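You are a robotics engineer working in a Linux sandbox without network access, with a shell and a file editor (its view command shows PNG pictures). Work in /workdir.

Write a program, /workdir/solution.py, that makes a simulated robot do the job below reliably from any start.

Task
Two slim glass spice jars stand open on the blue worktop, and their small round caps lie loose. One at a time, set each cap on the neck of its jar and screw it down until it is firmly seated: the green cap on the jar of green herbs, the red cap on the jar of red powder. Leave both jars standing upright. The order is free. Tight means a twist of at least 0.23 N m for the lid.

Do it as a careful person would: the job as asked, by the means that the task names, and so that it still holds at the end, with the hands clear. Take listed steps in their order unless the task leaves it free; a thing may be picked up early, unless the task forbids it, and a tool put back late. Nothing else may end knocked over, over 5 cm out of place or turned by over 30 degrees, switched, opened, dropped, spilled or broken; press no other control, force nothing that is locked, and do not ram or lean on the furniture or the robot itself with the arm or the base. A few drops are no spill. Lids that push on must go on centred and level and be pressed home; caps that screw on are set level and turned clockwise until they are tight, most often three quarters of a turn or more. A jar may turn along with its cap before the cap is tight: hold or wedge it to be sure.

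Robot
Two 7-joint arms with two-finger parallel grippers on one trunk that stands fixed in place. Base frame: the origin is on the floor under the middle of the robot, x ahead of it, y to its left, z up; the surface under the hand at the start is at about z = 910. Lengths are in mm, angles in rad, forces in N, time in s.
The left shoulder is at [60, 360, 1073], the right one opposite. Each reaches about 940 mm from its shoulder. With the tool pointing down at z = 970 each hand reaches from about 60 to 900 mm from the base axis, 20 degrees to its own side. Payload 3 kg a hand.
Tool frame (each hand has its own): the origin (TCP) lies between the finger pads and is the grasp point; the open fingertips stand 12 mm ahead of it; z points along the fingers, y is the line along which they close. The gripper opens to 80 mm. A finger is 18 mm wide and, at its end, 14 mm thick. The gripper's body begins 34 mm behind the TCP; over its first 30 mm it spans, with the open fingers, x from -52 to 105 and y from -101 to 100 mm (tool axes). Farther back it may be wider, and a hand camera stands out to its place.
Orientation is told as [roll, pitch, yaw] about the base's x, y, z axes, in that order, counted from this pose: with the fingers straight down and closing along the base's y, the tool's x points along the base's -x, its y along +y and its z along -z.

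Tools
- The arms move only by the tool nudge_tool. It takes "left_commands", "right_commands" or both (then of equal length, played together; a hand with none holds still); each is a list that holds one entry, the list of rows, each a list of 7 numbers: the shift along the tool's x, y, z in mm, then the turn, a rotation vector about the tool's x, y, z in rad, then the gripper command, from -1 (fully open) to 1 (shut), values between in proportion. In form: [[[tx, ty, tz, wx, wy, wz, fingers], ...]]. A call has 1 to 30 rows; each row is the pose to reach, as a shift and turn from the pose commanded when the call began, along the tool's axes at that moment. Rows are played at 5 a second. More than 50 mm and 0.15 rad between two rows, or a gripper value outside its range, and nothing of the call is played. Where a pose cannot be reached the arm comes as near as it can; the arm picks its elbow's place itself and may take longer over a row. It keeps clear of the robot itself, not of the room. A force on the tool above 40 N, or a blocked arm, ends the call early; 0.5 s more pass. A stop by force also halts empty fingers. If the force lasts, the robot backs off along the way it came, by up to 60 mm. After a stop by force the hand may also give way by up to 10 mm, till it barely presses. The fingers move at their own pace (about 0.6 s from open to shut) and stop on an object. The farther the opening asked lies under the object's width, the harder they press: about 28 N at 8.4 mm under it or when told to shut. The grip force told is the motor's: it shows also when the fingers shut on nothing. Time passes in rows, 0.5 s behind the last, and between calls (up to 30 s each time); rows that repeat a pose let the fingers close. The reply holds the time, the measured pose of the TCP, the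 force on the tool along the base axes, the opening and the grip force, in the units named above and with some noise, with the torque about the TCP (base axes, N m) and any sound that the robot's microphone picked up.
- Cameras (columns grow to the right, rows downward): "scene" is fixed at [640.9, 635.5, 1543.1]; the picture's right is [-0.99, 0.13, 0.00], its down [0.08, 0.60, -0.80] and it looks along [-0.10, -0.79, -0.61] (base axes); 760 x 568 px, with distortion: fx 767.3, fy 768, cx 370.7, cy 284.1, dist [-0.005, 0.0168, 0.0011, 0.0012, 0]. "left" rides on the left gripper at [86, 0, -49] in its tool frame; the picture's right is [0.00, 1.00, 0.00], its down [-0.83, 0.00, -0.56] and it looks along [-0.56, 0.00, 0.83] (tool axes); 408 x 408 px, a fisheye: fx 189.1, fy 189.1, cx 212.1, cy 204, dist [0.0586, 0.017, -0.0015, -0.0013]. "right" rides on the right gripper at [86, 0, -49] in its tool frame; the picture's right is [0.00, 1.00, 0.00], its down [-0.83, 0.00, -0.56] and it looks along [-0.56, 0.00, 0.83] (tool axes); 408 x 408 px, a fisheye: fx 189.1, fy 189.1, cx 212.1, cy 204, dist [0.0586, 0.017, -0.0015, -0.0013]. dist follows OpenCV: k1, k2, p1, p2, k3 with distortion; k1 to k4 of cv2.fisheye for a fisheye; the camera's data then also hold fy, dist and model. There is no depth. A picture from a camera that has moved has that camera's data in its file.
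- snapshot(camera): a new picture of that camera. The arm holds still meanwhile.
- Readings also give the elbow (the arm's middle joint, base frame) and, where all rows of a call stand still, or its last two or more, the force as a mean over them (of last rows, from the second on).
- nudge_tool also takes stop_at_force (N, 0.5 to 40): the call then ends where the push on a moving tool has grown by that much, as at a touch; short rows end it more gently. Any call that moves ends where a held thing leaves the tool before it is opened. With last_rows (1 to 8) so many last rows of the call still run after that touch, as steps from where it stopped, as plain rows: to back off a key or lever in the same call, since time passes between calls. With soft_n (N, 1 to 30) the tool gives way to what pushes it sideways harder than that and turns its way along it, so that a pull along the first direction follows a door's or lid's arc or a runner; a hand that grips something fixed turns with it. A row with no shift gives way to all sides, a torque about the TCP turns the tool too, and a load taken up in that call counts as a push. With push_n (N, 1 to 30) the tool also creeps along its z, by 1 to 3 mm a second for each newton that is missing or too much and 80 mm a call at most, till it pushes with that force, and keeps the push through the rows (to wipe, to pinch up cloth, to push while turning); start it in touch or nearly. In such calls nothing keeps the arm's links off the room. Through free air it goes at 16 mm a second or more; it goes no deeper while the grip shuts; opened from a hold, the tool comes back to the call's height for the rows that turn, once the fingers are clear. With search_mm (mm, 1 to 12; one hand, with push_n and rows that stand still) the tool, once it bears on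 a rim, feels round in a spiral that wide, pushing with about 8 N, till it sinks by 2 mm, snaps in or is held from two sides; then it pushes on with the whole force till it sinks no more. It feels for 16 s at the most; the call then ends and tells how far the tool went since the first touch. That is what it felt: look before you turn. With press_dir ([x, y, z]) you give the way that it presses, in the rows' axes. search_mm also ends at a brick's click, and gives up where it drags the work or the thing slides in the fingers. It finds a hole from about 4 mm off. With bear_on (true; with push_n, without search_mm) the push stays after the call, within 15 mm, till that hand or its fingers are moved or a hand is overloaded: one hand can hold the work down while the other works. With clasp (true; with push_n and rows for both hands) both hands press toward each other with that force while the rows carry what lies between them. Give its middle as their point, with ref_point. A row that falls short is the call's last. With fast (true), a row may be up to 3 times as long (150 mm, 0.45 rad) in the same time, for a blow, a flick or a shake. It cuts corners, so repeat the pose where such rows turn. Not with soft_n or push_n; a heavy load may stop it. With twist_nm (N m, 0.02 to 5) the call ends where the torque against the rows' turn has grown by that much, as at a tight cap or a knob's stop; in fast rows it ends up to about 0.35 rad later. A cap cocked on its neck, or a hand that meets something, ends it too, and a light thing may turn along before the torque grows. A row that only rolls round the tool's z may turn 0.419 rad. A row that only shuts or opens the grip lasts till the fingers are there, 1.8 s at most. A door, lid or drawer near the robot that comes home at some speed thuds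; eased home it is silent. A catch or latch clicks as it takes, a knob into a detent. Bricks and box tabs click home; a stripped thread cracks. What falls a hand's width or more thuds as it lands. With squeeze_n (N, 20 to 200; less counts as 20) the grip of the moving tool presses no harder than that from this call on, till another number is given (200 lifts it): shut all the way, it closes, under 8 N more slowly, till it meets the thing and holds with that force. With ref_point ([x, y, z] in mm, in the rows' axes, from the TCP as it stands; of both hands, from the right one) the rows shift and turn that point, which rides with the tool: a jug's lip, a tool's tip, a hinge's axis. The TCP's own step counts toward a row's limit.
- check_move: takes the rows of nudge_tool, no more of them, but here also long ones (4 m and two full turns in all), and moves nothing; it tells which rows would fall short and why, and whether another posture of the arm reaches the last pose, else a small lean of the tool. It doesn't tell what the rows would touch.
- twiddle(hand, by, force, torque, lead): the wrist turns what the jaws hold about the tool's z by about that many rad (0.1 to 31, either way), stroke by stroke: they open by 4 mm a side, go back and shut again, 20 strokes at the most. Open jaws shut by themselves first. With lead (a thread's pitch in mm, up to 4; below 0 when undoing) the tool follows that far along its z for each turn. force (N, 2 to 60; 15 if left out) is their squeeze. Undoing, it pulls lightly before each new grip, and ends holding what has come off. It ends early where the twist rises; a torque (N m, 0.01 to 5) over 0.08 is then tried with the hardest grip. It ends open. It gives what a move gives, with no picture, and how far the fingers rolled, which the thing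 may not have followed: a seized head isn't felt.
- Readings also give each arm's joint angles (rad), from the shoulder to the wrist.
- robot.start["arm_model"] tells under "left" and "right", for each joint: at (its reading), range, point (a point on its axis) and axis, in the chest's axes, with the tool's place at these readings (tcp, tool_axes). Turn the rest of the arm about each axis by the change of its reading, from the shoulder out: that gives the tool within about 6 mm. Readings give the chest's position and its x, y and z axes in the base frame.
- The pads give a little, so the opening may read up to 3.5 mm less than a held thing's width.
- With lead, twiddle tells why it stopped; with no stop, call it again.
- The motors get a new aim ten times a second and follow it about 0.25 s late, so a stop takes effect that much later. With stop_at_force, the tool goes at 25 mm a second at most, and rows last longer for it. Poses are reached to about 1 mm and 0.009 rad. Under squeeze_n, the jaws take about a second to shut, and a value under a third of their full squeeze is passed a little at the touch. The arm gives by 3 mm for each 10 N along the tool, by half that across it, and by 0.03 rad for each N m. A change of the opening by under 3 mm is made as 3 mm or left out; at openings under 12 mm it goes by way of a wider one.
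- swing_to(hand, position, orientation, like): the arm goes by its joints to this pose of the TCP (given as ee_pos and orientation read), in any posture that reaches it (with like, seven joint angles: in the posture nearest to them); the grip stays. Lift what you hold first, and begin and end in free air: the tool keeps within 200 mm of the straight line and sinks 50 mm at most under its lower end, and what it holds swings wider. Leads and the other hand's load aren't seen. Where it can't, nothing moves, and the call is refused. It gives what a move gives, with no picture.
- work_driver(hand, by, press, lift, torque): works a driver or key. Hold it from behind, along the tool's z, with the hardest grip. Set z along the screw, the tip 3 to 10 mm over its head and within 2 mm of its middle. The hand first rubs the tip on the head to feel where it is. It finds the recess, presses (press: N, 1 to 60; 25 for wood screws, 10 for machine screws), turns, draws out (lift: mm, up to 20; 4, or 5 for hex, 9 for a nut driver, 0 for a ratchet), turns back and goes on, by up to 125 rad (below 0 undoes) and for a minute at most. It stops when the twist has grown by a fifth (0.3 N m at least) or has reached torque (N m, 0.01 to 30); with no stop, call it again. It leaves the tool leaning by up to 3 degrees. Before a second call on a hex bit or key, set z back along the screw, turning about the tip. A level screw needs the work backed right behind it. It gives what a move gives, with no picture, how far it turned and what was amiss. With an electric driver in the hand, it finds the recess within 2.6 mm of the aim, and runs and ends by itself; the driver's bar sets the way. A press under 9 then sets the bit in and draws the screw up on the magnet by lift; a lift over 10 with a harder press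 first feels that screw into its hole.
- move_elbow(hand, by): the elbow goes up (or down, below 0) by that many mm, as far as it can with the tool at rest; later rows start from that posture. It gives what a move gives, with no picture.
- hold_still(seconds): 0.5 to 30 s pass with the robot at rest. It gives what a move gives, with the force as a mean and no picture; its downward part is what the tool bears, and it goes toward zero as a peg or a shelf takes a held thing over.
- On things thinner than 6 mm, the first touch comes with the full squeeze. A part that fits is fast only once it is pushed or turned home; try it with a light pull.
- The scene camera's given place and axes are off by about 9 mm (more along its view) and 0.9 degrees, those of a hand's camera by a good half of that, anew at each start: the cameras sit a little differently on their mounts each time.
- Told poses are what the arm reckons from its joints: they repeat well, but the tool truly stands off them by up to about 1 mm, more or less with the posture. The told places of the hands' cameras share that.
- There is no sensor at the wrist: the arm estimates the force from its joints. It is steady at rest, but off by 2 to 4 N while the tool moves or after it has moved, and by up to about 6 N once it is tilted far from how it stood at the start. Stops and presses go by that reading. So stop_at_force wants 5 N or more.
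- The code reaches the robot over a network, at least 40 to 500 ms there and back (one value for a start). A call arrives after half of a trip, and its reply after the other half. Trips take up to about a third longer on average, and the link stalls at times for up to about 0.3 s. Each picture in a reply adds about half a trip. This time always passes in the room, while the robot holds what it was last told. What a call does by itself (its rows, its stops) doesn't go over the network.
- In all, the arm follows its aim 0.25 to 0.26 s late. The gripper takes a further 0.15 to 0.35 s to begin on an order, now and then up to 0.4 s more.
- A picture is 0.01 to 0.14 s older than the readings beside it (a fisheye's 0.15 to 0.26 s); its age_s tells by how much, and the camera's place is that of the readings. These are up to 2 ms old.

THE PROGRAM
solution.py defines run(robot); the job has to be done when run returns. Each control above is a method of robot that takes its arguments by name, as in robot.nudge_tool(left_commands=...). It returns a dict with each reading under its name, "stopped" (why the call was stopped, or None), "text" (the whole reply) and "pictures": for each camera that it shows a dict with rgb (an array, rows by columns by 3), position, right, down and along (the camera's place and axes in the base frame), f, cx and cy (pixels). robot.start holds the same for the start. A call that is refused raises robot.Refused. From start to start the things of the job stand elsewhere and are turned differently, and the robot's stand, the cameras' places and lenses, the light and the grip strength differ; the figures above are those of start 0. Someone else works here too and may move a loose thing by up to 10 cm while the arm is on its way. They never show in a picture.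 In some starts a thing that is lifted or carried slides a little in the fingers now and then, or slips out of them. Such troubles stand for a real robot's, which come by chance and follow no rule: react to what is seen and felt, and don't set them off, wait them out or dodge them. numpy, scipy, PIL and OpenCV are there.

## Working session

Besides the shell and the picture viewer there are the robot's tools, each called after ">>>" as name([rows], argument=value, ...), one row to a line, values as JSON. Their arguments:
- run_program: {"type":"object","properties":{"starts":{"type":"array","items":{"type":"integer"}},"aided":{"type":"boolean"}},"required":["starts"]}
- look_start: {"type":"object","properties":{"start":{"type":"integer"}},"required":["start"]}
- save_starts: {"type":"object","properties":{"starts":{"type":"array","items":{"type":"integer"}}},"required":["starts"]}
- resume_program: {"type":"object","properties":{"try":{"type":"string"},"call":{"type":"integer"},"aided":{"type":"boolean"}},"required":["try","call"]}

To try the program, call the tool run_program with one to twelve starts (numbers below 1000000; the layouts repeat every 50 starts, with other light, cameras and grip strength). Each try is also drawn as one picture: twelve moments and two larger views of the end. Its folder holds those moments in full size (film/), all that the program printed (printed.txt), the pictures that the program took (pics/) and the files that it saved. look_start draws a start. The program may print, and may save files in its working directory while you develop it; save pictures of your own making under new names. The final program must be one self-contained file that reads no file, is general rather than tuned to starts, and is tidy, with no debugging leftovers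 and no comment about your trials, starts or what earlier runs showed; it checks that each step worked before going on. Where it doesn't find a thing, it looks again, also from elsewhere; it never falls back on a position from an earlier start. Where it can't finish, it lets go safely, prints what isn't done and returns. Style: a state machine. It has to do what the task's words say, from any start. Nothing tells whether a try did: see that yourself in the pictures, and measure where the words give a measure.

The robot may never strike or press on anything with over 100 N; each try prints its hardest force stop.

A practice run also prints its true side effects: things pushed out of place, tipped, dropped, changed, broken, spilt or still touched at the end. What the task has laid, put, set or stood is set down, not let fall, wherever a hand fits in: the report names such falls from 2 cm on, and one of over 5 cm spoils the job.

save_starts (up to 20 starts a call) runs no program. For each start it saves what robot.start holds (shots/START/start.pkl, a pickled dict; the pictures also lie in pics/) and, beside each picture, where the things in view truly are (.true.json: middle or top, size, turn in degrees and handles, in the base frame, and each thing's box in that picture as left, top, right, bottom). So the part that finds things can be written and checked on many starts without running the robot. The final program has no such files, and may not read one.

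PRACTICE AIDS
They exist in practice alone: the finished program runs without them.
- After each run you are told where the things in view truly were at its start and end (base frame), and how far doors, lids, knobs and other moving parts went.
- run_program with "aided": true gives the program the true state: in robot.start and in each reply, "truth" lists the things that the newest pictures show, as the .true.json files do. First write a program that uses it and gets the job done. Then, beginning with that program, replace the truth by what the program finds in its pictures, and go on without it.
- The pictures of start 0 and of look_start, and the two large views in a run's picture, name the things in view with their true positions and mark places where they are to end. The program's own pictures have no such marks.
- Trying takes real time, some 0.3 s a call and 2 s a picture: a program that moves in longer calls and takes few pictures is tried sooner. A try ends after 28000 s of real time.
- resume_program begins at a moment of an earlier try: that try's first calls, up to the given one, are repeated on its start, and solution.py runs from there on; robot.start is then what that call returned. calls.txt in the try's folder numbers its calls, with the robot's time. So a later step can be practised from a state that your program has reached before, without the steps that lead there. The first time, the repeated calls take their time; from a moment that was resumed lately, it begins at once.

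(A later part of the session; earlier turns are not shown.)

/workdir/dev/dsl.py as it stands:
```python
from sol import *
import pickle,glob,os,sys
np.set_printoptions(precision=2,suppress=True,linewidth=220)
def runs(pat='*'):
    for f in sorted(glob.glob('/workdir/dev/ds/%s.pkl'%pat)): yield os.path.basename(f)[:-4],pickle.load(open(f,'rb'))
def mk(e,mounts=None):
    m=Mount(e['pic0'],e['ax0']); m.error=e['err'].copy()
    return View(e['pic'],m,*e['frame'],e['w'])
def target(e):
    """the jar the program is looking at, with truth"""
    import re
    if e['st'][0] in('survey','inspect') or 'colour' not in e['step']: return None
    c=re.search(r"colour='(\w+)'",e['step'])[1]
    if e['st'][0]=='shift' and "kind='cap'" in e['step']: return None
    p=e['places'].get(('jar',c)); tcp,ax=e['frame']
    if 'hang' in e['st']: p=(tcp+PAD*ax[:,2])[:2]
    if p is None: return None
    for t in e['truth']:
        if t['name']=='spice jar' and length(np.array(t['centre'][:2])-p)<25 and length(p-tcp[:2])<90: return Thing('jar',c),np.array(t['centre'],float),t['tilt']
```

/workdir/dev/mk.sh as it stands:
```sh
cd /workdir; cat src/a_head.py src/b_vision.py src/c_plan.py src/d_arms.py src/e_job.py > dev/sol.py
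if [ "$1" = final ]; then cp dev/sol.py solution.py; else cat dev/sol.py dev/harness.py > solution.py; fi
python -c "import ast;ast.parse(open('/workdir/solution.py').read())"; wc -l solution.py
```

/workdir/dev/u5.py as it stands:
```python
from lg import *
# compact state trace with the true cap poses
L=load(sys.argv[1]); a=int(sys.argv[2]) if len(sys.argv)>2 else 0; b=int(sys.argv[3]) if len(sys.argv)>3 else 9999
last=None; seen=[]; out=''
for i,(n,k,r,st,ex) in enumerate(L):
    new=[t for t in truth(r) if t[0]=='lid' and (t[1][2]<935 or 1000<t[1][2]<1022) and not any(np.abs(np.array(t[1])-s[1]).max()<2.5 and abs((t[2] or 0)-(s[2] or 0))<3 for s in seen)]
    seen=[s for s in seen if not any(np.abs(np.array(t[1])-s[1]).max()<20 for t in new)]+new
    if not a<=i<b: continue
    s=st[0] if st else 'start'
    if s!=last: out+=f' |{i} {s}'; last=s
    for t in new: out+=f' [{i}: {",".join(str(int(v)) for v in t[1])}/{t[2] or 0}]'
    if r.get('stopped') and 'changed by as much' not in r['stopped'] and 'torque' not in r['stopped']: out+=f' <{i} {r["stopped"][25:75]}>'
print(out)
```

```bash
cd /workdir && cat src/d_arms.py; cat dev/harness.py; cat dev/p1.py; cat dev/q4.py
```

```text
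# --------------------------------------------------------------------- moving

FINGERS_DOWN = np.diag([-1.0, 1.0, -1.0])
SHUT = 0.0
# Postures, as joint angles: for a hand that points down, and for a level hand that leaves room for the other arm.
ELBOW_UP = [0.0, -0.9, 0.0, 2.5, 0.0, 1.6, 0.0]
ELBOW_OUT = [-0.2, 0.5, 0.5, 1.9, 1.5, 1.2, 0.7]


class Trouble(Exception):
    """A step didn't work out; the hands have to be cleared and the scene looked at anew."""


class Arms:
    """The two arms, moved from pose to pose."""

    def __init__(self, robot):
        self.robot, self.now = robot, robot.start
        self.facing = dict.fromkeys(HANDS, np.pi)
        self.opening = dict.fromkeys(HANDS, 80.0)
        self.mounts = {hand: Mount(robot.start["pictures"][hand], self.frame(hand)[1]) for hand in HANDS}
        self.failed = []

    def frame(self, hand):
        axes = Rotation.from_euler("xyz", self.now[hand + "_orientation"]).as_matrix() @ FINGERS_DOWN
        return np.array(self.now[hand + "_ee_pos"], float), axes

    def pose(self, hand):
        tcp, axes = self.frame(hand)
        turn = (np.arctan2(axes[0, 1], -axes[1, 1]) - self.facing[hand] + np.pi) % (2 * np.pi) - np.pi
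        return Pose(tcp + PAD * axes[:, 2], self.facing[hand] + turn, np.arctan2(-axes[2, 0], -axes[2, 2]))

    def width(self, hand):
        return self.now[hand + "_width"]

    def view(self, hand, picture=None):
        picture = picture or self.robot.snapshot(camera=hand)["pictures"][hand]
        return View(picture, self.mounts[hand], *self.frame(hand), self.width(hand))

    def play(self, hand, rows, **options):
        """Plays rows of shifts and turns; tells whether the call was stopped."""
        command = 1.0 - self.opening[hand] / 40.0
        rows = [[float(v) for v in row] + [command] for row in rows]
        try:
            self.now = self.robot.nudge_tool(**{hand + "_commands": [rows]}, **options)
        except self.robot.Refused as refusal:
            raise Trouble(f"a move of the {hand} hand was refused: {refusal}") from None
        self.facing[hand] = self.pose(hand).facing
        return bool(self.now["stopped"])

    def still(self, hand, count, **options):
        return self.play(hand, np.zeros((count, 6)), **options)

    def fingers(self, hand, opening):
        if opening != self.opening[hand]:
            self.opening[hand] = opening
            self.still(hand, 1)

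    def downward(self, hand):
        """Straight down, in the tool's axes."""
        return [float(v) for v in -self.frame(hand)[1][2]]

    def move(self, hand, goal, step=40.0, roll=0.0, **options):
        """Goes straight to a pose, rolled about the fingers as asked; tells whether it was stopped on the way."""
        start = self.pose(hand)
        rolled = Rotation.from_matrix(tool_axes(start.facing, start.lean).T @ self.frame(hand)[1]).as_rotvec()
        to_roll = np.array([0.0, 0.0, roll]) - rolled
        turn = np.hypot(goal.facing - start.facing, goal.lean - start.lean) + length(to_roll)
        count = int(max(length(goal.pads - start.pads) / step, turn / 0.11)) + 1
        calls = int(max(count / 28.0, turn / 2.0)) + 1
        for shares in np.array_split(np.arange(1, count + 1) / count, calls):
            way = between(start, goal, shares)
            tcp, axes = self.frame(hand)
            aims = tool_axes(way.facing, way.lean) @ turned(rolled + shares[:, None] * to_roll)
            shifts = (way.pads - PAD * aims[:, :, 2] - tcp) @ axes
            if self.play(hand, np.hstack([shifts, Rotation.from_matrix(axes.T @ aims).as_rotvec()]), **options):
                return True
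        return False

    def go(self, hand, goal, step=40.0, within=3.0, **options):
        """Goes to a pose and makes sure that the hand got there."""
        for _ in range(2):
            if self.move(hand, goal, step, **options):
                break
            now = self.pose(hand)
            if length(now.pads - goal.pads) < within and abs(now.facing - goal.facing) + abs(now.lean - goal.lean) < 0.03:
                return
        else:
            if length(now.pads - goal.pads) < 3.0 and abs(now.facing - goal.facing) + abs(now.lean - goal.lean) < 0.05:
                return
        self.failed.append((hand, goal))
        raise Trouble(f"the {hand} hand didn't get to its place: {self.now['stopped'] or 'out of reach'}")

    def swing(self, hand, goal, like):
        """Goes to a pose in free air by the joints, in the posture nearest to the given one, if it can."""
        axes = tool_axes(goal.facing, goal.lean)
        orientation = Rotation.from_matrix(axes @ FINGERS_DOWN).as_euler("xyz")
        try:
            self.now = self.robot.swing_to(hand=hand, position=(goal.pads - PAD * axes[:, 2]).tolist(),
                                           orientation=orientation.tolist(), like=like)
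            self.facing[hand] = goal.facing
        except self.robot.Refused:
            self.move(hand, goal)

    def height(self, hand, z, step=40.0, **options):
        """Goes straight up or down; tells whether it was stopped on the way."""
        pose = self.pose(hand)
        return self.move(hand, pose._replace(pads=point(pose.pads, z)), step, **options)

    def travel(self, hand, goal):
        """Goes to a pose over the top of everything."""
        if self.pose(hand).pads[2] < TRAVEL_Z - 35.0:
            self.height(hand, TRAVEL_Z - 30.0)
        self.go(hand, goal)

    def park(self, hand):
        """Takes a hand out of the way; by the joints where its posture bars the straight way."""
        if length(self.pose(hand).pads - PARK[hand].pads) > 10.0:
            try:
                self.travel(hand, PARK[hand])
            except Trouble:
                self.height(hand, PARK[hand].pads[2])
                self.swing(hand, PARK[hand], ELBOW_UP)
                self.go(hand, PARK[hand])



# ---- development harness
import pickle, sys, traceback
class Spy:
    def __init__(s, r):
        s.r, s.start, s.Refused, s.log = r, r.start, r.Refused, [('start', {}, dict(r.start), [], {})]
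        s.job = None
        if not r.start.get('pictures'):  # resumed
            s.start = dict(r.start, pictures={h: r.snapshot(camera=h)['pictures'][h] for h in HANDS}); s.log[0] = ('start', {}, dict(s.start), [], {})
    def __getattr__(s, name):
        f = getattr(s.r, name)
        def call(**k):
            rep = f(**k)
            fr, st = sys._getframe(1), []
            while fr: st.append(fr.f_code.co_name); fr = fr.f_back
            j = s.job; extra = {}
            if j: extra = dict(places={tuple(t): j.scene[t].copy() for t in j.scene.index}, mounts=[m.error.copy() for m in j.scene.mounts], step=repr(j.step), open=list(j.open), opening=dict(j.arms.opening))
            s.log.append((name, k, dict(rep), st[:st.index('run')][::-1], extra))
            return rep
        return call
def run(robot):
    spy = Spy(robot)
    try:
        spy.job = Job(spy); spy.job.run()
    finally:
        for e in spy.log:
            if 'pictures' in e[2]: e[2]['pictures'] = {c: p for c, p in e[2]['pictures'].items() if c != 'scene'}
        pickle.dump(spy.log, open('log.pkl', 'wb'))
from data import *
import time
exec(''.join(open('../src/'+f).read() for f in('a_head.py','b_vision.py','c_plan.py')))
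THINGS=JARS+[Thing('cap',c) for c in COLOURS]
np.set_printoptions(precision=0,suppress=True,linewidth=220)
def layout(i):
    s=pickle.load(open(f'../shots/{i}/start.pkl','rb')); th={}; dial=None
    for f in glob.glob(f'../shots/{i}/pics/*.true.json'):
        for t in json.load(open(f))['things']:
            if t['name'] in('lid','spice jar'): th[tuple(t['centre'])]=t
            if t['name']=='cooker oven dial': dial=t['centre']
    V=[('s',h,s['pictures'][h],s) for h in('left','right')]
    T=name(V,th); P={t:T[t.colour,t.kind][:2].astype(float) for t in THINGS}
    if dial is None: dial=[min(P[THINGS[2]][0]-22,548),292]
    return P,dial
def blue(P,dial):
    e=dial[0]-35
    b=(GRID[...,0]>e)&(GRID[...,0]<e+570)&(GRID[...,1]<dial[1]-50)
    b&=length(GRID-[e-36,-730])>120
    b&=length(GRID-((P[THINGS[2]]+P[THINGS[3]])/2+[430,-420]))>70
    return b.astype(np.float32)
class Fake:
    def __init__(s,P,B): s.index=dict(P); s.blue=B; s.capped=set(); s.homes=dict(P)
    def __getitem__(s,t): return s.index[t]
def play(P,B,rng):
    S=Fake(P,B); todo=list(COLOURS); out=[]; tm=0; nj=nc=0
    for n in range(14):
        t0=time.time(); pl=Planner(S,[]); st=pl.next_step(todo) if todo else pl.way_back(); tm=max(tm,time.time()-t0)
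        if st is None: out.append('NONE' if todo else 'END %d %d'%tuple(length(S[t]-P[t]) for t in THINGS[:2])); break
        if isinstance(st,Capping):
            out.append(f'CAP {st.colour[0]} {st.hand[0]}{np.degrees(st.grip.facing):.0f} b{np.degrees(st.bearing):.0f}'); todo.remove(st.colour); del S.index[Thing('cap',st.colour)]; S.capped=S.capped|{st.colour}
        else:
            nj+=st.thing.kind=='jar'; nc+=st.thing.kind=='cap'
            out.append(f'{part_of(st.thing,S.capped)} {st.thing.colour[0]} {st.hand[0]}{np.degrees(st.grip.facing):.0f}/{np.degrees(st.grip.lean):.0f} >{np.array(st.path).ravel()} ={length(st.path[-1]-P[st.thing]):.0f}'); S.index[st.thing]=st.path[-1]+rng.normal(0,1.5,2)
    else: out.append('LOOP')
    return out,tm,nj,nc
if __name__=='__main__':
    rng=np.random.default_rng(0); J=C=0
    for i in range(40):
        P,dial=layout(i); out,tm,nj,nc=play(P,blue(P,dial),rng); J+=nj; C+=nc; print(i,f'{tm:.1f}',' | '.join(out).replace('.','').replace('  ',' '))
    print(J,C)
# re-run find on all logged surveys, from an uncalibrated start
from dsl import *
for name,E in runs(sys.argv[1] if len(sys.argv)>1 else '*'):
    groups=[]; prev=None
    for e in E:
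        if e['st'][0]=='survey':
            if prev is None or e['i']-prev>6: groups.append([])
            groups[-1].append(e); prev=e['i']
    for n,g in enumerate(groups):
        g=g[:6]
        if len(g)<6: continue
        ms={}; V=[]
        for e in g:
            v=mk(e); v.mount=ms.setdefault(e['h'],v.mount); V.append(v)
        if n==0:
            for m in ms.values(): m.error[:]=0
        S=Scene([ms['left'],ms['right']])
        tr={(t['name'][:3],*t['centre']) for e in g for t in e['truth']}
        miss=S.find(V,set()); o=''
        for t in S.index:
            d=min([length(np.array(q[1:3])-S[t]) for q in tr if q[0]==('lid' if t.kind=='cap' else 'spi')]); o+=' %s%s %.1f(%d)'%(t.colour[0],t.kind[0],d,sum(s.place==S.index[t] for s in S.sightings))
        ncap=sum(q[0]=='lid' and q[3]>990 for q in tr)
        idx=dict(S.index); S.index={}; sc=''
        for t in [Thing('cap',c) for c in COLOURS]+JARS:
            p,s=S.search(V,t)
            if t in idx: S.index[t]=idx[t]; sc+=' %.2f/%.2f'%(s,S.search(V,t)[1])
            else: sc+=' -/%.2f'%s
        if n==0 or miss or ncap!=len(S.capped): print(name,g[0]['i'],o,'|',sc,'MISS %s'%[tuple(m) for m in miss] if miss else '','CAPPED %s vs %d'%(S.capped,ncap) if ncap!=len(S.capped) else '')
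```

```bash
cd /workdir && cat src/e_job.py
```

```text
# -------------------------------------------------------------------- the job

# Where the hands look from: hand, place and facings in degrees. The later ones are for what is still missing.
STATIONS = [("left", (550.0, 70.0), (225, 135, 45)), ("right", (600.0, -220.0), (135, 225, 315)),
            ("right", (700.0, -400.0), (120, 210, 300)), ("left", (700.0, 200.0), (240, 150, 60)),
            ("right", (440.0, -330.0), (120, 210, 300)), ("left", (440.0, 180.0), (240, 150, 60))]
LOOK_Z = TABLE + 260.0
WIDTHS = {"cap": (35.5, 40.0), "neck": (29.5, 36.5), "body": (39.0, 45.0)}
HOVER = 5.0         # how far above the worktop a thing is shifted
LEG = 30.0          # how far a jar is carried between two looks at it
PLAY = (0.5, 1.3)   # how far off the neck's middle a cap goes on surely, and at most
AIMS = np.stack(np.meshgrid(*[np.linspace(-6.0, 6.0, 49)] * 2), -1)
TWIST = 0.5
CROSSED = np.pi / 4  # with both hands rolled by this much, their fingers fit round one cap
MAX_TROUBLES, MAX_DEAD_ENDS, MAX_SHIFTS, MAX_TAPS, MAX_TURN = 25, 3, 30, 30, 15.0


def named(thing):
    return f"the {thing.colour} {thing.kind}"


class Job:
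    """The state machine: each state does one step, checks it and returns the next state."""

    def __init__(self, robot):
        self.arms = Arms(robot)
        self.scene = Scene(self.arms.mounts.values())
        self.views = [self.arms.view(hand, robot.start["pictures"][hand]) for hand in HANDS]
        self.open = list(COLOURS)
        self.step = None
        self.taken_at = None    # the pose in which the carried cap was gripped
        self.aim = None         # where the pads have to be for that cap to be over the neck
        self.shifts = self.troubles = self.dead_ends = 0

    def run(self):
        state = self.survey
        while state and self.troubles < MAX_TROUBLES + 3:
            try:
                state = state()
            except Trouble as trouble:
                print(f"{state.__name__}: {trouble}")
                self.troubles += 1
                state = self.recover if self.troubles < MAX_TROUBLES else self.leave
        undone = [f"the {colour} cap isn't screwed on" for colour in self.open]
        undone += [f"{named(jar)} isn't back in its place" for jar in JARS
                   if jar in self.scene.index and length(self.scene[jar] - self.scene.homes[jar]) > 50.0]
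        print("Not done: " + "; ".join(undone) if undone else "Both caps are on tight.")

    # What the states have in common

    @property
    def jar(self):
        return Thing("jar", self.step.colour)

    @property
    def holder(self):
        return self.step.holder

    @property
    def turner(self):
        return other(self.step.holder)

    def fail(self, hand, reason):
        """Gives up a step, and notes the hand's pose so that the next plan prefers another."""
        self.arms.failed.append((hand, self.arms.pose(hand)))
        raise Trouble(reason)

    def look(self, hand):
        """A new view, which must not show bare worktop where something stood."""
        view = self.arms.view(hand)
        for thing in self.scene.index:
            if view.bare(thing, self.scene[thing]):
                raise Trouble(f"{named(thing)} is no longer where it was")
        return view

    def confirm(self, hand, thing):
        """A new view, which must show the thing where it is believed to be."""
        view = self.look(hand)
        if view.fit(thing, self.scene[thing], 6.0) is None:
            self.fail(hand, f"{named(thing)} doesn't show where it should")
        return view

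    def two_views(self, hand, thing, grip):
        """Views of a thing from two sides by an upright hand, which ends over it."""
        above = at(grip, self.scene[thing], TRAVEL_Z)
        views = []
        for facing in (grip.facing + np.copysign(np.pi / 2, neutral(hand, above) - grip.facing), grip.facing):
            self.arms.travel(hand, above._replace(facing=facing))
            views.append(self.look(hand))
        return views

    def pinpoint(self, hand, thing, grip):
        if not self.scene.measure(self.two_views(hand, thing, grip), [thing]):
            self.fail(hand, f"{named(thing)} doesn't show where it should")

    def holds(self, hand, part):
        return WIDTHS[part][0] < self.arms.width(hand) < WIDTHS[part][1]

    def feel(self, hand, part):
        if not self.holds(hand, part):
            raise Trouble(f"the {hand} hand doesn't hold the {part}: its opening is {self.arms.width(hand):.1f}")

    def grip(self, hand, part):
        self.arms.fingers(hand, SHUT)
        if not self.holds(hand, part):
            self.fail(hand, f"the {hand} hand didn't get hold of the {part}: its opening is {self.arms.width(hand):.1f}")

    def take(self, hand, thing, grip):
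        """Comes down on a thing from above, looks at it once more and grips it; returns that view."""
        place, z = self.scene[thing], grip.pads[2]
        top = TABLE + HEIGHT[thing.kind]
        self.arms.go(hand, at(grip, place, top + 25.0), 20.0, stop_at_force=8)
        view = self.confirm(hand, thing) if thing.kind == "jar" else self.look(hand)
        self.arms.go(hand, at(grip, place, z + 12.0), 5.0, stop_at_force=8)
        self.arms.go(hand, at(grip, place), 4.0, within=0.8, stop_at_force=8)
        self.grip(hand, part_of(thing, self.scene.capped))
        return view

    def set_down(self, hand, z):
        """Lowers what the hand holds till it stands on the worktop, and lets go."""
        self.arms.height(hand, z - 3.0, 1.5, stop_at_force=5)
        self.arms.fingers(hand, SPAN)

    def hang(self, hand, jar, lift):
        """Where a held jar's foot is seen, counted from the fingers."""
        pose = self.arms.pose(hand)
        found = self.arms.view(hand).fit(jar, pose.pads[:2], 6.0, lift)
        if found is None:
            self.fail(hand, f"{named(jar)} doesn't hang straight in the fingers")
        return found.place - pose.pads[:2]

    def carry(self, hand, thing, start, path):
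        """Carries a thing just above the worktop; a jar is watched for sliding in the fingers."""
        hung = self.hang(hand, thing, 0.0) if thing.kind == "jar" else None
        self.arms.height(hand, start.pads[2] + HOVER, 2.5)
        for here, there in zip([start.pads[:2]] + path, path):
            for place in np.linspace(here, there, int(length(there - here) / LEG) + 2)[1:]:
                self.arms.go(hand, at(start, place, start.pads[2] + HOVER), 8.0)
                self.feel(hand, part_of(thing, self.scene.capped))
                if hung is not None and length(self.hang(hand, thing, HOVER) - hung) > 3.5:
                    raise Trouble(f"{named(thing)} has slid in the fingers")

    def turn(self, angle, step):
        """Turns the cap clockwise under a light push: (angle turned, whether the twist stopped it)."""
        before, down = self.arms.pose(self.turner), np.array(self.arms.downward(self.turner))
        rows = [[0, 0, 0, *(a * down)] for a in np.linspace(0.0, angle, int(np.ceil(abs(angle) / step)) + 1)[1:]]
        self.arms.play(self.turner, rows, ref_point=[0.0, 0.0, PAD], push_n=6, press_dir=down.tolist(), twist_nm=TWIST)
        return before.facing - self.arms.pose(self.turner).facing, "torque" in (self.arms.now["stopped"] or "")

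    def let_go_of_cap(self):
        """Takes the push off the cap before opening, which would else flick the jar."""
        self.arms.still(self.turner, 4, push_n=1, press_dir=self.arms.downward(self.turner))
        self.feel(self.turner, "cap")
        self.arms.fingers(self.turner, SPAN)

    def let_go_of_jar(self, hand):
        pose = self.arms.pose(hand)
        self.arms.fingers(hand, 80.0)
        self.arms.move(hand, pose._replace(pads=pose.pads - STAND_OFF * heading(pose.facing)), 15.0)

    def clear_hands(self):
        """Puts a carried cap back, lets go of everything and takes both hands away, one that holds a jar last."""
        home, self.taken_at = self.taken_at, None
        if home is not None and self.arms.width(self.step.hand) > WIDTHS["cap"][0]:
            self.arms.height(self.step.hand, CARRY_Z, 10.0)
            self.arms.go(self.step.hand, at(home, home.pads, CARRY_Z), 25.0)
            self.arms.height(self.step.hand, home.pads[2] + 10.0, 10.0, stop_at_force=6)
            self.set_down(self.step.hand, home.pads[2])
        for hand in sorted(HANDS, key=lambda hand: self.arms.pose(hand).lean < -1.0):
            pose = self.arms.pose(hand)
            if pose.lean < -1.0 and pose.pads[2] < TRAVEL_Z:
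                if self.arms.opening[hand] == SHUT:
                    self.let_go_of_jar(hand)
                self.arms.height(hand, TRAVEL_Z + 10.0)
            elif self.arms.opening[hand] == SHUT:
                self.arms.fingers(hand, SPAN)
            self.arms.park(hand)

    # The states

    def survey(self):
        """Finds everything anew, from more stations while something is missing."""
        views, self.views = self.views, []
        for number, (hand, place, facings) in enumerate(STATIONS):
            self.arms.park(other(hand))
            for facing in np.radians(facings):
                self.arms.travel(hand, Pose(point(place, LOOK_Z), facing, 0.0))
                views.append(self.arms.view(hand))
            if number:
                missing = self.scene.find(views, set(COLOURS) - set(self.open))
                if not missing:
                    return self.inspect
        print("Not found: " + ", ".join(map(named, missing)))
        return self.leave if set(missing) & set(JARS) else self.inspect

    def inspect(self):
        """Takes a closer look at each cap that seems to stand on its edge."""
        for cap in list(self.scene.on_edge):
            above = Pose(point(self.scene[cap], TRAVEL_Z), 0.0, 0.0)
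            hand = min(HANDS, key=lambda hand: length(SHOULDER[hand] - above.pads))
            self.arms.park(other(hand))
            self.scene.check_lie(self.two_views(hand, cap, above._replace(facing=neutral(hand, above))), cap)
        return self.choose

    def choose(self):
        """Picks the next step from where everything stands."""
        planner = Planner(self.scene, self.arms.failed)
        to_do = [colour for colour in self.open if self.dead_ends < MAX_DEAD_ENDS
                 and (colour in self.scene.capped or Thing("cap", colour) in self.scene.index)]
        self.step = planner.next_step(to_do) if to_do else planner.way_back()
        if self.step is None and to_do:
            self.dead_ends += 1
            raise Trouble("no way found to get at the jars and caps")
        if self.step is None or self.shifts >= MAX_SHIFTS:
            return self.leave
        if isinstance(self.step, Shift):
            return self.shift
        if isinstance(self.step, Tipping):
            return self.lay_flat
        return self.hold_jar if self.step.colour in self.scene.capped else self.fetch_cap

    def shift(self):
        """Takes a jar or a cap to a better place, or a jar back."""
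        thing, hand, grip, path = self.step
        self.shifts += 1
        self.arms.park(other(hand))
        self.arms.opening[hand] = SPAN
        above = at(grip, grip.pads, TRAVEL_Z)
        self.arms.travel(hand, above if in_reach(hand, above) else at(grip, grip.pads, TRAVEL_Z - 30.0))
        self.scene.measure([self.look(hand)], [thing])
        self.take(hand, thing, grip)
        start = self.arms.pose(hand)
        try:
            self.carry(hand, thing, start, path)
        finally:
            self.set_down(hand, start.pads[2])
            self.scene.put(thing, self.arms.pose(hand).pads)
        self.arms.height(hand, TRAVEL_Z)
        self.scene.measure([self.confirm(hand, thing)], [thing])
        return self.choose

    def fetch_cap(self):
        """Takes the cap and brings it over the neck."""
        colour, hand, grip = self.step[:3]
        cap = Thing("cap", colour)
        self.arms.park(other(hand))
        self.arms.opening[hand] = SPAN
        self.pinpoint(hand, self.jar, grip)
        self.pinpoint(hand, cap, grip)
        view = self.take(hand, cap, grip)
        self.taken_at, place, ahead = self.arms.pose(hand), self.scene.remove(cap), heading(grip.facing)[:2]
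        self.aim = self.scene[self.jar] - ahead * ((place - self.taken_at.pads[:2]) @ ahead)
        self.arms.height(hand, CARRY_Z)
        self.feel(hand, "cap")
        if view.hollow(colour, point(place, TABLE + HEIGHT["cap"]), UP):
            return self.turn_over
        self.arms.go(hand, at(grip, self.aim, CARRY_Z))
        self.feel(hand, "cap")
        self.confirm(hand, self.jar)
        return self.set_on

    def turn_over(self):
        """Passes a cap that lay upside down to the other hand, which sets it down the right way up."""
        giver, taker = self.step.hand, other(self.step.hand)
        goal = Planner(self.scene, self.arms.failed).free_place(taker, Thing("cap", self.step.colour))
        if goal is None:
            raise Trouble("there is no free place for the cap")
        self.arms.travel(giver, MEETING)
        self.arms.opening[taker] = SPAN
        for hand, back in ((giver, 0.0), (taker, STAND_OFF)):
            self.arms.swing(hand, meeting(hand, 2 * back)._replace(lean=HOLD_LEAN), ELBOW_OUT)
            self.arms.go(hand, meeting(hand, back), within=0.8, roll=CROSSED)
        if not self.arms.move(taker, meeting(taker), 5.0, roll=CROSSED, stop_at_force=8):
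            self.arms.fingers(taker, SHUT)
        if self.holds(taker, "cap"):
            self.step, self.taken_at = self.step._replace(hand=taker), goal
        empty = other(self.step.hand)
        self.arms.fingers(empty, SPAN)
        self.arms.move(empty, meeting(empty, 2 * STAND_OFF), 15.0, roll=CROSSED)
        self.arms.park(empty)
        self.arms.go(self.step.hand, MEETING)
        if empty == taker:
            raise Trouble(f"the {taker} hand didn't get the cap")
        return self.recover

    def lay_flat(self):
        """Takes a cap that stands on its edge and tips it over onto its open end."""
        cap, hand, grip = self.step
        place, towards_camera = self.scene[cap], heading(grip.facing)
        self.arms.park(other(hand))
        self.arms.opening[hand] = SPAN
        self.arms.travel(hand, at(grip, place, TRAVEL_Z))
        self.arms.go(hand, at(grip, place, EDGE_Z + 40.0), 20.0, stop_at_force=8)
        hollow = self.look(hand).hollow(cap.colour, grip.pads + 9.0 * towards_camera, towards_camera)
        grip = grip._replace(lean=-TIP if hollow else TIP)
        self.arms.go(hand, at(grip, place, EDGE_Z + 40.0), stop_at_force=8)
        self.arms.go(hand, grip, 5.0, within=0.8, stop_at_force=8)
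        self.grip(hand, "cap")
        self.arms.height(hand, EDGE_Z + 2 * HOVER, 5.0)
        self.arms.go(hand, at(grip, place, EDGE_Z + 2 * HOVER)._replace(lean=-grip.lean), stop_at_force=8)
        self.set_down(hand, EDGE_Z)
        return self.recover

    def set_on(self):
        """Lowers the cap over the neck; where it lands on the rim, tries the likeliest place not yet tried."""
        colour, hand, grip = self.step[:3]
        aims = self.aim + AIMS
        chance = (1.0 + (length(AIMS) / 2.0) ** 2) ** -3
        on_rim = self.taken_at.pads[2] + RIM - TABLE
        z = on_rim + 8.0
        for _ in range(MAX_TAPS):
            best = np.unravel_index(cv2.GaussianBlur(chance, (0, 0), 2.0).argmax(), chance.shape)
            self.arms.go(hand, at(grip, aims[best], z), 5.0, within=0.4)
            touched = self.arms.height(hand, on_rim - 18.0, 2.0, stop_at_force=5)
            self.feel(hand, "cap")
            pads = self.arms.pose(hand).pads
            if not touched:
                raise Trouble("the cap meets no neck")
            if pads[2] < on_rim - 4.5:
                self.taken_at = None
                self.arms.fingers(hand, SPAN)
                self.scene.capped.add(colour)
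                return self.hold_jar
            chance *= 0.02 + ramp(length(aims - pads[:2]), *PLAY)
            z = pads[2] + 3.0
            self.arms.height(hand, z, 3.0)
        raise Trouble("the cap doesn't go over the neck")

    def hold_jar(self):
        """The holder grips the jar's body from the side."""
        place, bearing = self.scene[self.jar], self.step.bearing
        self.arms.park(self.turner)
        self.arms.park(self.holder)
        self.arms.opening[self.holder] = 80.0
        self.arms.swing(self.holder, holding(place, bearing, STAND_OFF, LOOK_Z), ELBOW_OUT)
        self.arms.go(self.holder, holding(place, bearing, STAND_OFF, TRAVEL_Z + 10.0))
        self.look(self.holder)
        self.arms.go(self.holder, holding(place, bearing, STAND_OFF), 10.0, stop_at_force=10)
        if not self.scene.shows_cap([self.confirm(self.holder, self.jar)], self.step.colour):
            raise Trouble(f"the cap doesn't show on {named(self.jar)}")
        self.arms.go(self.holder, holding(place, bearing), 8.0, within=0.8, stop_at_force=10)
        self.grip(self.holder, "body")
        pads, ahead = self.arms.pose(self.holder).pads[:2], heading(bearing)[:2]
        self.scene.put(self.jar, pads + ahead * ((place - pads) @ ahead))
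        return self.screw

    def screw(self):
        """Turns the cap stroke by stroke till the twist stops it twice in the same place."""
        start = Pose(point(self.scene[self.jar], TURN_Z), self.step.bearing + STROKE_START, TURN_LEAN)
        self.arms.opening[self.turner] = SPAN
        self.arms.travel(self.turner, at(start, start.pads, TRAVEL_Z))
        self.arms.go(self.turner, at(start, start.pads, TURN_Z + 25.0), 20.0, stop_at_force=8)
        self.arms.go(self.turner, at(start, start.pads, TURN_Z + 8.0), 5.0, stop_at_force=8)
        total = 0.0
        while total < MAX_TURN:
            self.arms.go(self.turner, at(start, start.pads, TURN_Z - min(0.57 * total, 3.0)), within=0.8)
            self.grip(self.turner, "cap")
            self.feel(self.holder, "body")
            angle, stopped = self.turn(STROKE, 0.1 if total < 2.5 else 0.05)
            if stopped:
                more, stopped = self.turn(0.3, 0.025)
                angle += more
            total += angle
            self.let_go_of_cap()
            if stopped:
                return self.release
        raise Trouble("the cap doesn't get tight")

    def release(self):
        """Lets go of the jar and makes sure that it stands with its cap on."""
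        self.arms.height(self.turner, TRAVEL_Z)
        self.arms.park(self.turner)
        self.let_go_of_jar(self.holder)
        if not self.scene.shows_cap([self.confirm(self.holder, self.jar)], self.step.colour):
            raise Trouble(f"the cap doesn't show on {named(self.jar)}")
        self.open.remove(self.step.colour)
        self.clear_hands()
        return self.choose

    def recover(self):
        self.clear_hands()
        return self.survey

    def leave(self):
        self.clear_hands()


def run(robot):
    Job(robot).run()
```

```bash
cd /workdir/dev && sed -i 's/s.capped=set(); s.homes=dict(P)/s.capped=set(); s.homes=dict(P); s.on_edge={}/' p1.py && (timeout 560 python q4.py > /tmp/q4.out 2>&1 &) ; timeout 500 python p1.py 2>&1 | cut -c1-220
```

```text
0 3.1 neck r r225/25 >[590 70] =179 | CAP r l30 b90 | neck g l120/25 >[710 70] =95 | CAP g l135 b90 | body g l135/11 >[798 105] =0 | body r l105/11 >[710 10 765 32] =0 | END 0 2
1 0.4 CAP g l45 b285 | CAP r r180 b105 | END 0 0
2 3.0 neck g r165/0 >[ 680 -230] =57 | CAP g r180 b285 | neck r r135/35 >[740 -50 680 -20] =431 | CAP r r195 b270 | body r r150/11 >[ 740  10 855 -414] =0 | body g r165/0 >[ 703 -282] =0 | END 2 3
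3 0.4 CAP g l90 b270 | CAP r r240 b90 | END 0 0
4 3.6 neck r r180/25 >[ 650 -200] =185 | CAP r r180 b270 | neck g l60/0 >[694 197] =35 | CAP g l45 b75 | body r r165/11 >[769 -58] =0 | END 33 2
5 3.7 neck g l75/0 >[590 100] =153 | CAP g l60 b270 | neck r l105/25 >[710 70] =56 | CAP r l225 b90 | body g l120/0 >[728 166] =0 | body r l225/11 >[766 71] =0 | END 1 0
6 1.1 neck g r180/0 >[ 590 -170 650 -140] =152 | CAP r r180 b270 | CAP g r195 b270 | body g r180/0 >[ 498 -143] =0 | END 0 0
7 1.7 neck r r165/0 >[ 560 -200] =170 | CAP g l45 b270 | CAP r l60 b90 | body r r165/0 >[ 728 -175] =0 | END 0 0
8 1.2 CAP g l30 b75 | neck r r150/0 >[ 680 -230] =182 | CAP r r330 b285 | body r r165/0 >[ 699 -411] =0 | END 0 2
9 2.5 neck g l165/25 >[770 70 620 160] =209 | CAP g l60 b255 | CAP r l15 b90 | body g l75/11 >[744 16] =20 | END 19 0
10 3.6 neck r r225/0 >[ 620 -290] =150 | CAP r r210 b285 | neck g r165/25 >[ 680 -110] =84 | CAP g r225 b270 | body g r180/0 >[ 761 -133] =0 | body r r210/0 >[ 760 -237] =0 | END 1 0
11 3.0 CAP r r195 b270 | neck g l135/35 >[680 10] =118 | CAP g l45 b270 | body g l105/25 >[798 11] =0 | END 1 0
12 4.0 neck r r150/0 >[ 620 -290] =58 | cap r r375/25 >[ 683 -178] =56 | CAP r r180 b285 | neck g r195/35 >[ 680 -140] =239 | CAP g r225 b270 | body g r195/25 >[ 895 -245] =0 | body r r165/0 >[ 639 -345] =0 | END 0 3
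13 2.5 neck r r165/0 >[770 -80 650 70] =288 | CAP r r225 b270 | neck g r180/0 >[ 640 -135] =35 | CAP g r240 b105 | body r r330/0 >[ 740 -20 686 -216] =0 | END 34 1
14 2.3 neck g r165/0 >[ 680 -230] =79 | CAP g r180 b285 | neck r r300/0 >[ 770 -200 650 -50] =470 | CAP r r210 b300 | body g r165/0 >[ 751 -265] =0 | body r r180/0 >[ 696 -518] =0 | END 3 0
15 2.4 neck r r150/0 >[ 680 -230] =118 | cap r l105/25 >[ 560 -230 614 -119] =148 | CAP r r180 b285 | CAP g r195 b270 | body r r165/0 >[ 660 -346] =0 | END 0 2
16 0.6 neck r l15/0 >[ 549 -176] =35 | CAP r r330 b75 | CAP g l30 b240 | END 0 32
17 2.9 neck r r210/25 >[650 -80] =146 | CAP r l75 b90 | neck g l45/0 >[650 100] =104 | CAP g l60 b255 | body g l45/0 >[748 134] =0 | body r l135/11 >[764 11] =0 | END 1 0
18 1.9 neck g r165/0 >[ 695 -124] =35 | CAP g r195 b270 | neck r r165/0 >[ 620 -200 590 -140] =199 | CAP r r210 b90 | body r r225/0 >[ 662 -326] =0 | END 35 1
19 2.1 CAP g l30 b270 | neck r r165/0 >[ 620 -290] =106 | CAP r r180 b285 | body r r165/0 >[ 723 -264] =0 | END 0 1
20 0.5 CAP g l45 b255 | CAP r l30 b105 | END 0 0
21 2.1 neck r r210/0 >[ 590 -110] =156 | CAP g r255 b270 | CAP r l15 b90 | body r r195/0 >[ 696 -225] =0 | END 0 0
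22 1.6 CAP g l30 b270 | neck r r165/0 >[ 530 -230] =103 | CAP r r225 b90 | body r r165/0 >[ 584 -318] =0 | END 0 1
23 1.5 CAP g l30 b270 | neck r r165/0 >[680 -80] =206 | CAP r r255 b270 | body r r225/0 >[ 777 -262] =0 | END 0 2
24 0.4 CAP g l30 b270 | CAP r l90 b270 | END 0 0
25 4.2 neck g r180/0 >[ 680 -140] =60 | CAP g r195 b270 | CAP r l45 b90 | body g r180/0 >[ 740 -133] =0 | END 2 0
26 1.6 neck g l30/0 >[652 72] =35 | CAP g l30 b270 | CAP r r225 b285 | END 33 0
27 2.8 CAP g l15 b270 | neck r r165/0 >[ 680 -230] =125 | cap r l180/25 >[ 500  10 613 -117] =213 | CAP r r255 b285 | body r r165/0 >[ 602 -328] =0 | END 0 1
28 2.3 neck r r165/0 >[ 620 -260] =167 | CAP r r210 b285 | neck g l105/25 >[691 -36] =35 | CAP g l45 b270 | body r r165/0 >[ 765 -177] =0 | END 35 2
29 2.6 neck g r180/0 >[702 -67] =35 | CAP g r210 b270 | neck r r165/0 >[ 590 -260] =79 | CAP r r180 b285 | body r r165/0 >[ 663 -291] =0 | END 38 0
30 1.5 CAP g l30 b270 | neck r r210/25 >[680 -20] =144 | CAP r r255 b90 | body r r135/11 >[ 788 -115] =0 | END 0 2
31 3.6 neck r r240/35 >[ 650 -260] =237 | CAP r r180 b285 | neck g l150/25 >[680 10] =97 | CAP g l30 b270 | body g l135/11 >[777  3] =0 | body r r225/11 >[809 -84] =0 | END 1 2
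32 3.8 neck g r180/25 >[650 70] =162 | CAP g l30 b270 | neck r r165/0 >[ 650 -140] =165 | CAP r r210 b105 | body g r195/11 >[761 -48] =0 | body r r180/0 >[ 726 -286] =0 | END 0 0
33 0.4 CAP r r195 b285 | CAP g r195 b285 | END 0 0
34 0.8 neck r r165/0 >[ 680 -230] =42 | CAP r r315 b285 | CAP g l30 b90 | END 0 39
35 1.4 CAP r r180 b270 | neck g r180/0 >[685 -72] =35 | CAP g r195 b270 | END 34 0
36 0.3 CAP g l45 b255 | CAP r r240 b75 | END 0 0
37 2.8 neck r l150/25 >[ 680 -200] =260 | CAP r r195 b285 | neck g l45/0 >[698 176] =35 | CAP g l120 b75 | body r r165/25 >[772 43] =0 | END 33 1
38 3.4 neck g l45/0 >[650 70] =78 | CAP g l45 b270 | neck r r180/0 >[ 650 -140] =46 | CAP r r195 b105 | body g l45/0 >[728 69] =0 | body r r180/0 >[ 696 -135] =0 | END 2 1
39 1.4 neck r r180/0 >[ 545 -166] =35 | CAP g r210 b270 | CAP r l30 b285 | END 0 34
89 3
```

```bash
sleep 420; cat /tmp/q4.out | cut -c1-200; pgrep -f q4.py
```

```text
(no output)
```

```bash
cd /workdir/dev && cat dsl.py | head -30; ls ds | wc -l; ls ds | head -100 | tr '\n' ' '; ls ../runs | tr '\n' ' '
```

```text
from sol import *
import pickle,glob,os,sys
np.set_printoptions(precision=2,suppress=True,linewidth=220)
def runs(pat='*'):
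    for f in sorted(glob.glob('/workdir/dev/ds/%s.pkl'%pat)): yield os.path.basename(f)[:-4],pickle.load(open(f,'rb'))
def mk(e,mounts=None):
    m=Mount(e['pic0'],e['ax0']); m.error=e['err'].copy()
    return View(e['pic'],m,*e['frame'],e['w'])
def target(e):
    """the jar the program is looking at, with truth"""
    import re
    if e['st'][0] in('survey','inspect') or 'colour' not in e['step']: return None
    c=re.search(r"colour='(\w+)'",e['step'])[1]
    if e['st'][0]=='shift' and "kind='cap'" in e['step']: return None
    p=e['places'].get(('jar',c)); tcp,ax=e['frame']
    if 'hang' in e['st']: p=(tcp+PAD*ax[:,2])[:2]
    if p is None: return None
    for t in e['truth']:
        if t['name']=='spice jar' and length(np.array(t['centre'][:2])-p)<25 and length(p-tcp[:2])<90: return Thing('jar',c),np.array(t['centre'],float),t['tilt']
53
024_start0.pkl 024_start3.pkl 024_start5.pkl 025_start1.pkl 025_start2.pkl 025_start3.pkl 025_start4.pkl 025_start6.pkl 025_start7.pkl 027_start1.pkl 027_start11.pkl 027_start12.pkl 027_start16.pkl 027_start8.pkl 027_start9.pkl 030_start10.pkl 030_start13.pkl 030_start14.pkl 030_start15.pkl 030_start17.pkl 030_start18.pkl 030_start19.pkl 030_start2.pkl 030_start20.pkl 030_start21.pkl 030_start22.pkl 030_start66.pkl 035_start13.pkl 035_start23.pkl 035_start24.pkl 035_start25.pkl 035_start26.pkl 035_start27.pkl 035_start28.pkl 035_start29.pkl 035_start30.pkl 035_start31.pkl 035_start32.pkl 035_start34.pkl 038_start20.pkl 038_start24.pkl 038_start3.pkl 038_start33.pkl 038_start36.pkl 038_start53.pkl 038_start70.pkl 038_start74.pkl 042_start3.pkl 042_start33.pkl 042_start35.pkl 042_start36.pkl 042_start37.pkl 042_start7.pkl 003_start1 004_start1 005_start0 006_start0 007_start1 008_start1 009_start1 010_start1 011_start0 011_start12 011_start14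 011_start16 011_start19 011_start2 011_start27 011_start3 011_start37 011_start4 011_start6 011_start9 012_start0 012_start3 013_start3 014_start3 015_start3 016_start0 016_start1 016_start2 016_start4 016_start5 016_start6 017_start0 018_start0 019_start5 020_start6 021_start0 021_start10 021_start11 021_start12 021_start13 021_start14 021_start15 021_start5 021_start6 021_start7 021_start8 021_start9 022_start1 022_start7 023_start1 023_start7 024_start0 024_start3 024_start5 025_start1 025_start2 025_start3 025_start4 025_start6 025_start7 026_start1 027_start1 027_start11 027_start12 027_start16 027_start8 027_start9 028_start9 029_start9 030_start10 030_start13 030_start14 030_start15 030_start17 030_start18 030_start19 030_start2 030_start20 030_start21 030_start22 030_start66 031_start10 032_start10 033_start10 034_start19 035_start13 035_start23 035_start24 035_start25 035_start26 035_start27 035_start28 035_start29 035_start30 035_start31 035_start32 035_start34 036_start1 037_start1 038_start20 038_start24 038_start3 038_start33 038_start36 038_start53 038_start70 038_start74 039_start0 039_start3 039_start5 039_start6 040_start24 040_start3 040_start33 041_start20 042_start3 042_start33 042_start35 042_start36 042_start37 042_start7 
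```

```bash
cd /workdir/dev && sh mk.sh && (OMP_NUM_THREADS=1 OPENBLAS_NUM_THREADS=1 nohup python -u q4.py '0[23]*' > /tmp/q4.out 2>&1 &) ; (OMP_NUM_THREADS=1 OPENBLAS_NUM_THREADS=1 nohup python -u q4.py '042*' > /tmp/q4b.out 2>&1 &) ; sleep 240; cat /tmp/q4.out /tmp/q4b.out | cut -c1-200
```

```text
1357 solution.py
024_start0 3  gc 2.2(4) rc 1.2(6) gj 0.7(4) rj 1.7(6) |  0.85/0.01 0.91/0.17 0.64/0.05 0.87/0.16  
024_start3 3  gc 0.9(5) rc 0.9(5) gj 1.1(6) rj 1.2(4) |  0.88/0.01 0.81/0.38 0.77/0.11 0.81/0.23  
024_start5 3  gc 2.0(4) rc 0.4(6) gj 3.6(4) rj 1.4(6) |  0.86/0.01 0.91/0.21 0.79/0.10 0.84/0.14  
025_start1 3  gc 0.3(5) rc 0.6(5) gj 0.8(6) rj 0.6(6) |  0.88/0.00 0.78/0.16 0.69/0.12 0.89/0.21  
025_start2 3  gc 0.3(6) rc 0.6(4) gj 0.1(5) rj 1.7(2) |  0.91/0.01 0.87/0.30 0.84/0.14 0.71/0.27  
025_start3 3  gc 1.8(5) rc 0.9(5) gj 2.0(6) rj 0.3(4) |  0.88/0.01 0.81/0.38 0.77/0.11 0.81/0.23  
025_start4 3  gc 1.3(4) rc 0.6(6) gj 0.7(3) rj 0.5(6) |  0.85/0.01 0.91/0.18 0.77/0.03 0.88/0.19  
025_start6 3  gc 0.9(4) rc 0.5(6) gj 0.3(5) rj 1.0(3) |  0.87/0.00 0.91/0.41 0.83/0.05 0.81/0.12  
025_start7 3  gc 1.1(4) rc 0.0(6) gj 0.3(6) rj 0.6(6) |  0.86/0.00 0.90/0.21 0.87/0.06 0.84/0.12  
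027_start1 3  gc 0.4(5) rc 0.3(5) gj 0.6(6) rj 0.2(6) |  0.88/0.00 0.78/0.16 0.69/0.12 0.89/0.21  
027_start11 3  gc 3.0(2) rc 2.7(6) gj 4.3(3) rj 0.8(5) |  0.86/0.01 0.90/0.24 0.80/0.07 0.74/0.14  
027_start12 3  gc 1.2(6) rc 1.5(6) gj 0.5(3) rj 1.5(4) |  0.90/0.00 0.90/0.31 0.56/0.20 0.83/0.23  
027_start16 3  gc 1.5(3) rc 2.1(6) gj 3.4(3) rj 1.8(3) |  0.86/0.00 0.82/0.31 0.76/0.11 0.73/0.18  
027_start8 3  gc 1.6(6) rc 1.5(4) gj 0.5(3) rj 1.6(4) |  0.91/0.00 0.87/0.40 0.73/0.09 0.78/0.15  
027_start9 3  gc 1.0(4) rc 0.6(6) gj 1.5(6) rj 0.7(6) |  0.86/0.01 0.90/0.19 0.87/0.14 0.88/0.11  
030_start10 3  gc 0.8(6) rc 0.7(6) gj 0.9(6) rj 1.1(6) |  0.90/0.01 0.90/0.19 0.85/0.17 0.84/0.19  
042_start3 3  gc 1.8(5) rc 0.9(5) gj 2.0(6) rj 0.2(4) |  0.88/0.01 0.81/0.39 0.79/0.11 0.78/0.22  
042_start33 3  gc 1.5(6) rc 0.3(6) gj 0.7(6) rj 2.7(2) |  0.90/0.00 0.90/0.31 0.80/0.13 0.80/0.22  
042_start35 3  gc 0.8(5) rc 0.4(5) gj 0.6(6) rj 0.1(3) |  0.88/0.00 0.78/0.43 0.86/0.12 0.70/0.32  
042_start35 81  gc 1.2(5) gj 1.4(6) rj 1.0(3) |  0.87/0.00 -/0.15 0.86/0.12 0.73/0.31 MISS [('cap', 'red')] CAPPED set() vs 1
042_start35 132  gc 0.9(5) gj 1.3(6) rj 0.3(3) |  0.87/0.00 -/0.17 0.85/0.12 0.77/0.32 MISS [('cap', 'red')] CAPPED set() vs 1
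042_start35 197  gc 4.2(5) gj 3.1(6) rj 0.6(3) |  0.84/0.01 -/0.17 0.86/0.15 0.80/0.33 MISS [('cap', 'red')] CAPPED set() vs 1
042_start35 265  gj 2.9(6) rj 0.8(3) |  -/0.10 -/0.17 0.87/0.16 0.78/0.32 MISS [('cap', 'red')] CAPPED {'green'} vs 2
042_start35 296  gj 2.7(6) rj 0.9(3) |  -/0.09 -/0.17 0.87/0.16 0.76/0.30 MISS [('cap', 'red')] CAPPED {'green'} vs 2
042_start36 3  gc 0.9(6) rc 0.7(6) gj 0.2(6) rj 2.5(4) |  0.89/0.00 0.79/0.38 0.82/0.20 0.83/0.22  
```

```bash
cd /workdir/dev && cat ../runs/042_start35/printed.txt | head -30; python u5.py 042_start35 2>&1 | head -40 | cut -c1-200; ls ../runs/042_start35
```

```text
FAULT moved fetch_cap ('jar', 'green') [ 33. -62.] at call 16
fetch_cap: the green jar is no longer where it was
FAULT moved take ('cap', 'red') [-29.  20.] at call 41
fetch_cap: the red cap is no longer where it was
FAULT rim red [ 2.2 -3.1] 0.0 at call 75
set_on: injected
  turn 1.49 False z 1013.3screw: the right hand doesn't hold the cap: its opening is 41.1
FAULT rim green [4.2 1.2] 0.0 at call 188
set_on: injected
FAULT cocked green [0. 0.] 0.29 at call 258
set_on: injected
FAULT moved hold_jar ('jar', 'green') [ 12. -16.] at call 285
hold_jar: the green jar doesn't show where it should
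  turn 1.50 False z 1011.1  turn 1.50 False z 1011.0  turn 1.49 False z 1009.6  turn 0.27 True z 1010.7  turn 0.03 True z 1010.6  turn 1.50 False z 1011.5  turn 1.49 False z 1010.2  turn 1.49 False z 1010.4  turn 0.22 True z 1010.3  turn 0.05 True z 1010.1Both caps are on tight.
 |0 start [0: 465,-180,919/0] [0: 465,20,919/0] |1 survey |16 fetch_cap |18 recover |19 survey |33 fetch_cap |43 recover |45 survey |59 fetch_cap |75 set_on [76: 553,-293,1019/1] [77: 557,-297,1012/42
calls.txt
film
film.png
log.pkl
pics
printed.txt
solution.py
```

```bash
cd /workdir && awk 'length>120 {print FILENAME": "FNR": "length}' src/*.py; python -m pyflakes dev/sol.py 2>&1 | head; python -m pycodestyle --max-line-length=120 dev/sol.py 2>&1 | head; cat /tmp/q4.out | tail -n +17 | cut -c1-200; tail -n +9 /tmp/q4b.out | cut -c1-200
```

```text
src/d_arms.py: 87: 122
src/e_job.py: 107: 121
python3.13: No module named pyflakes
python3.13: No module named pycodestyle
030_start13 3  gc 0.9(5) rc 1.0(6) gj 0.9(6) rj 0.3(6) |  0.77/0.00 0.88/0.22 0.73/0.11 0.87/0.19  
042_start36 3  gc 0.9(6) rc 0.7(6) gj 0.2(6) rj 2.5(4) |  0.89/0.00 0.79/0.38 0.82/0.20 0.83/0.22  
042_start36 76  rc 0.5(6) gj 0.9(6) rj 1.5(4) |  -/0.01 0.81/0.39 0.83/0.09 0.83/0.20 MISS [('cap', 'green')] 
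042_start37 3  gc 0.5(3) rc 0.3(6) gj 0.9(4) rj 0.1(6) |  0.84/0.00 0.90/0.20 0.77/0.14 0.87/0.18  
```

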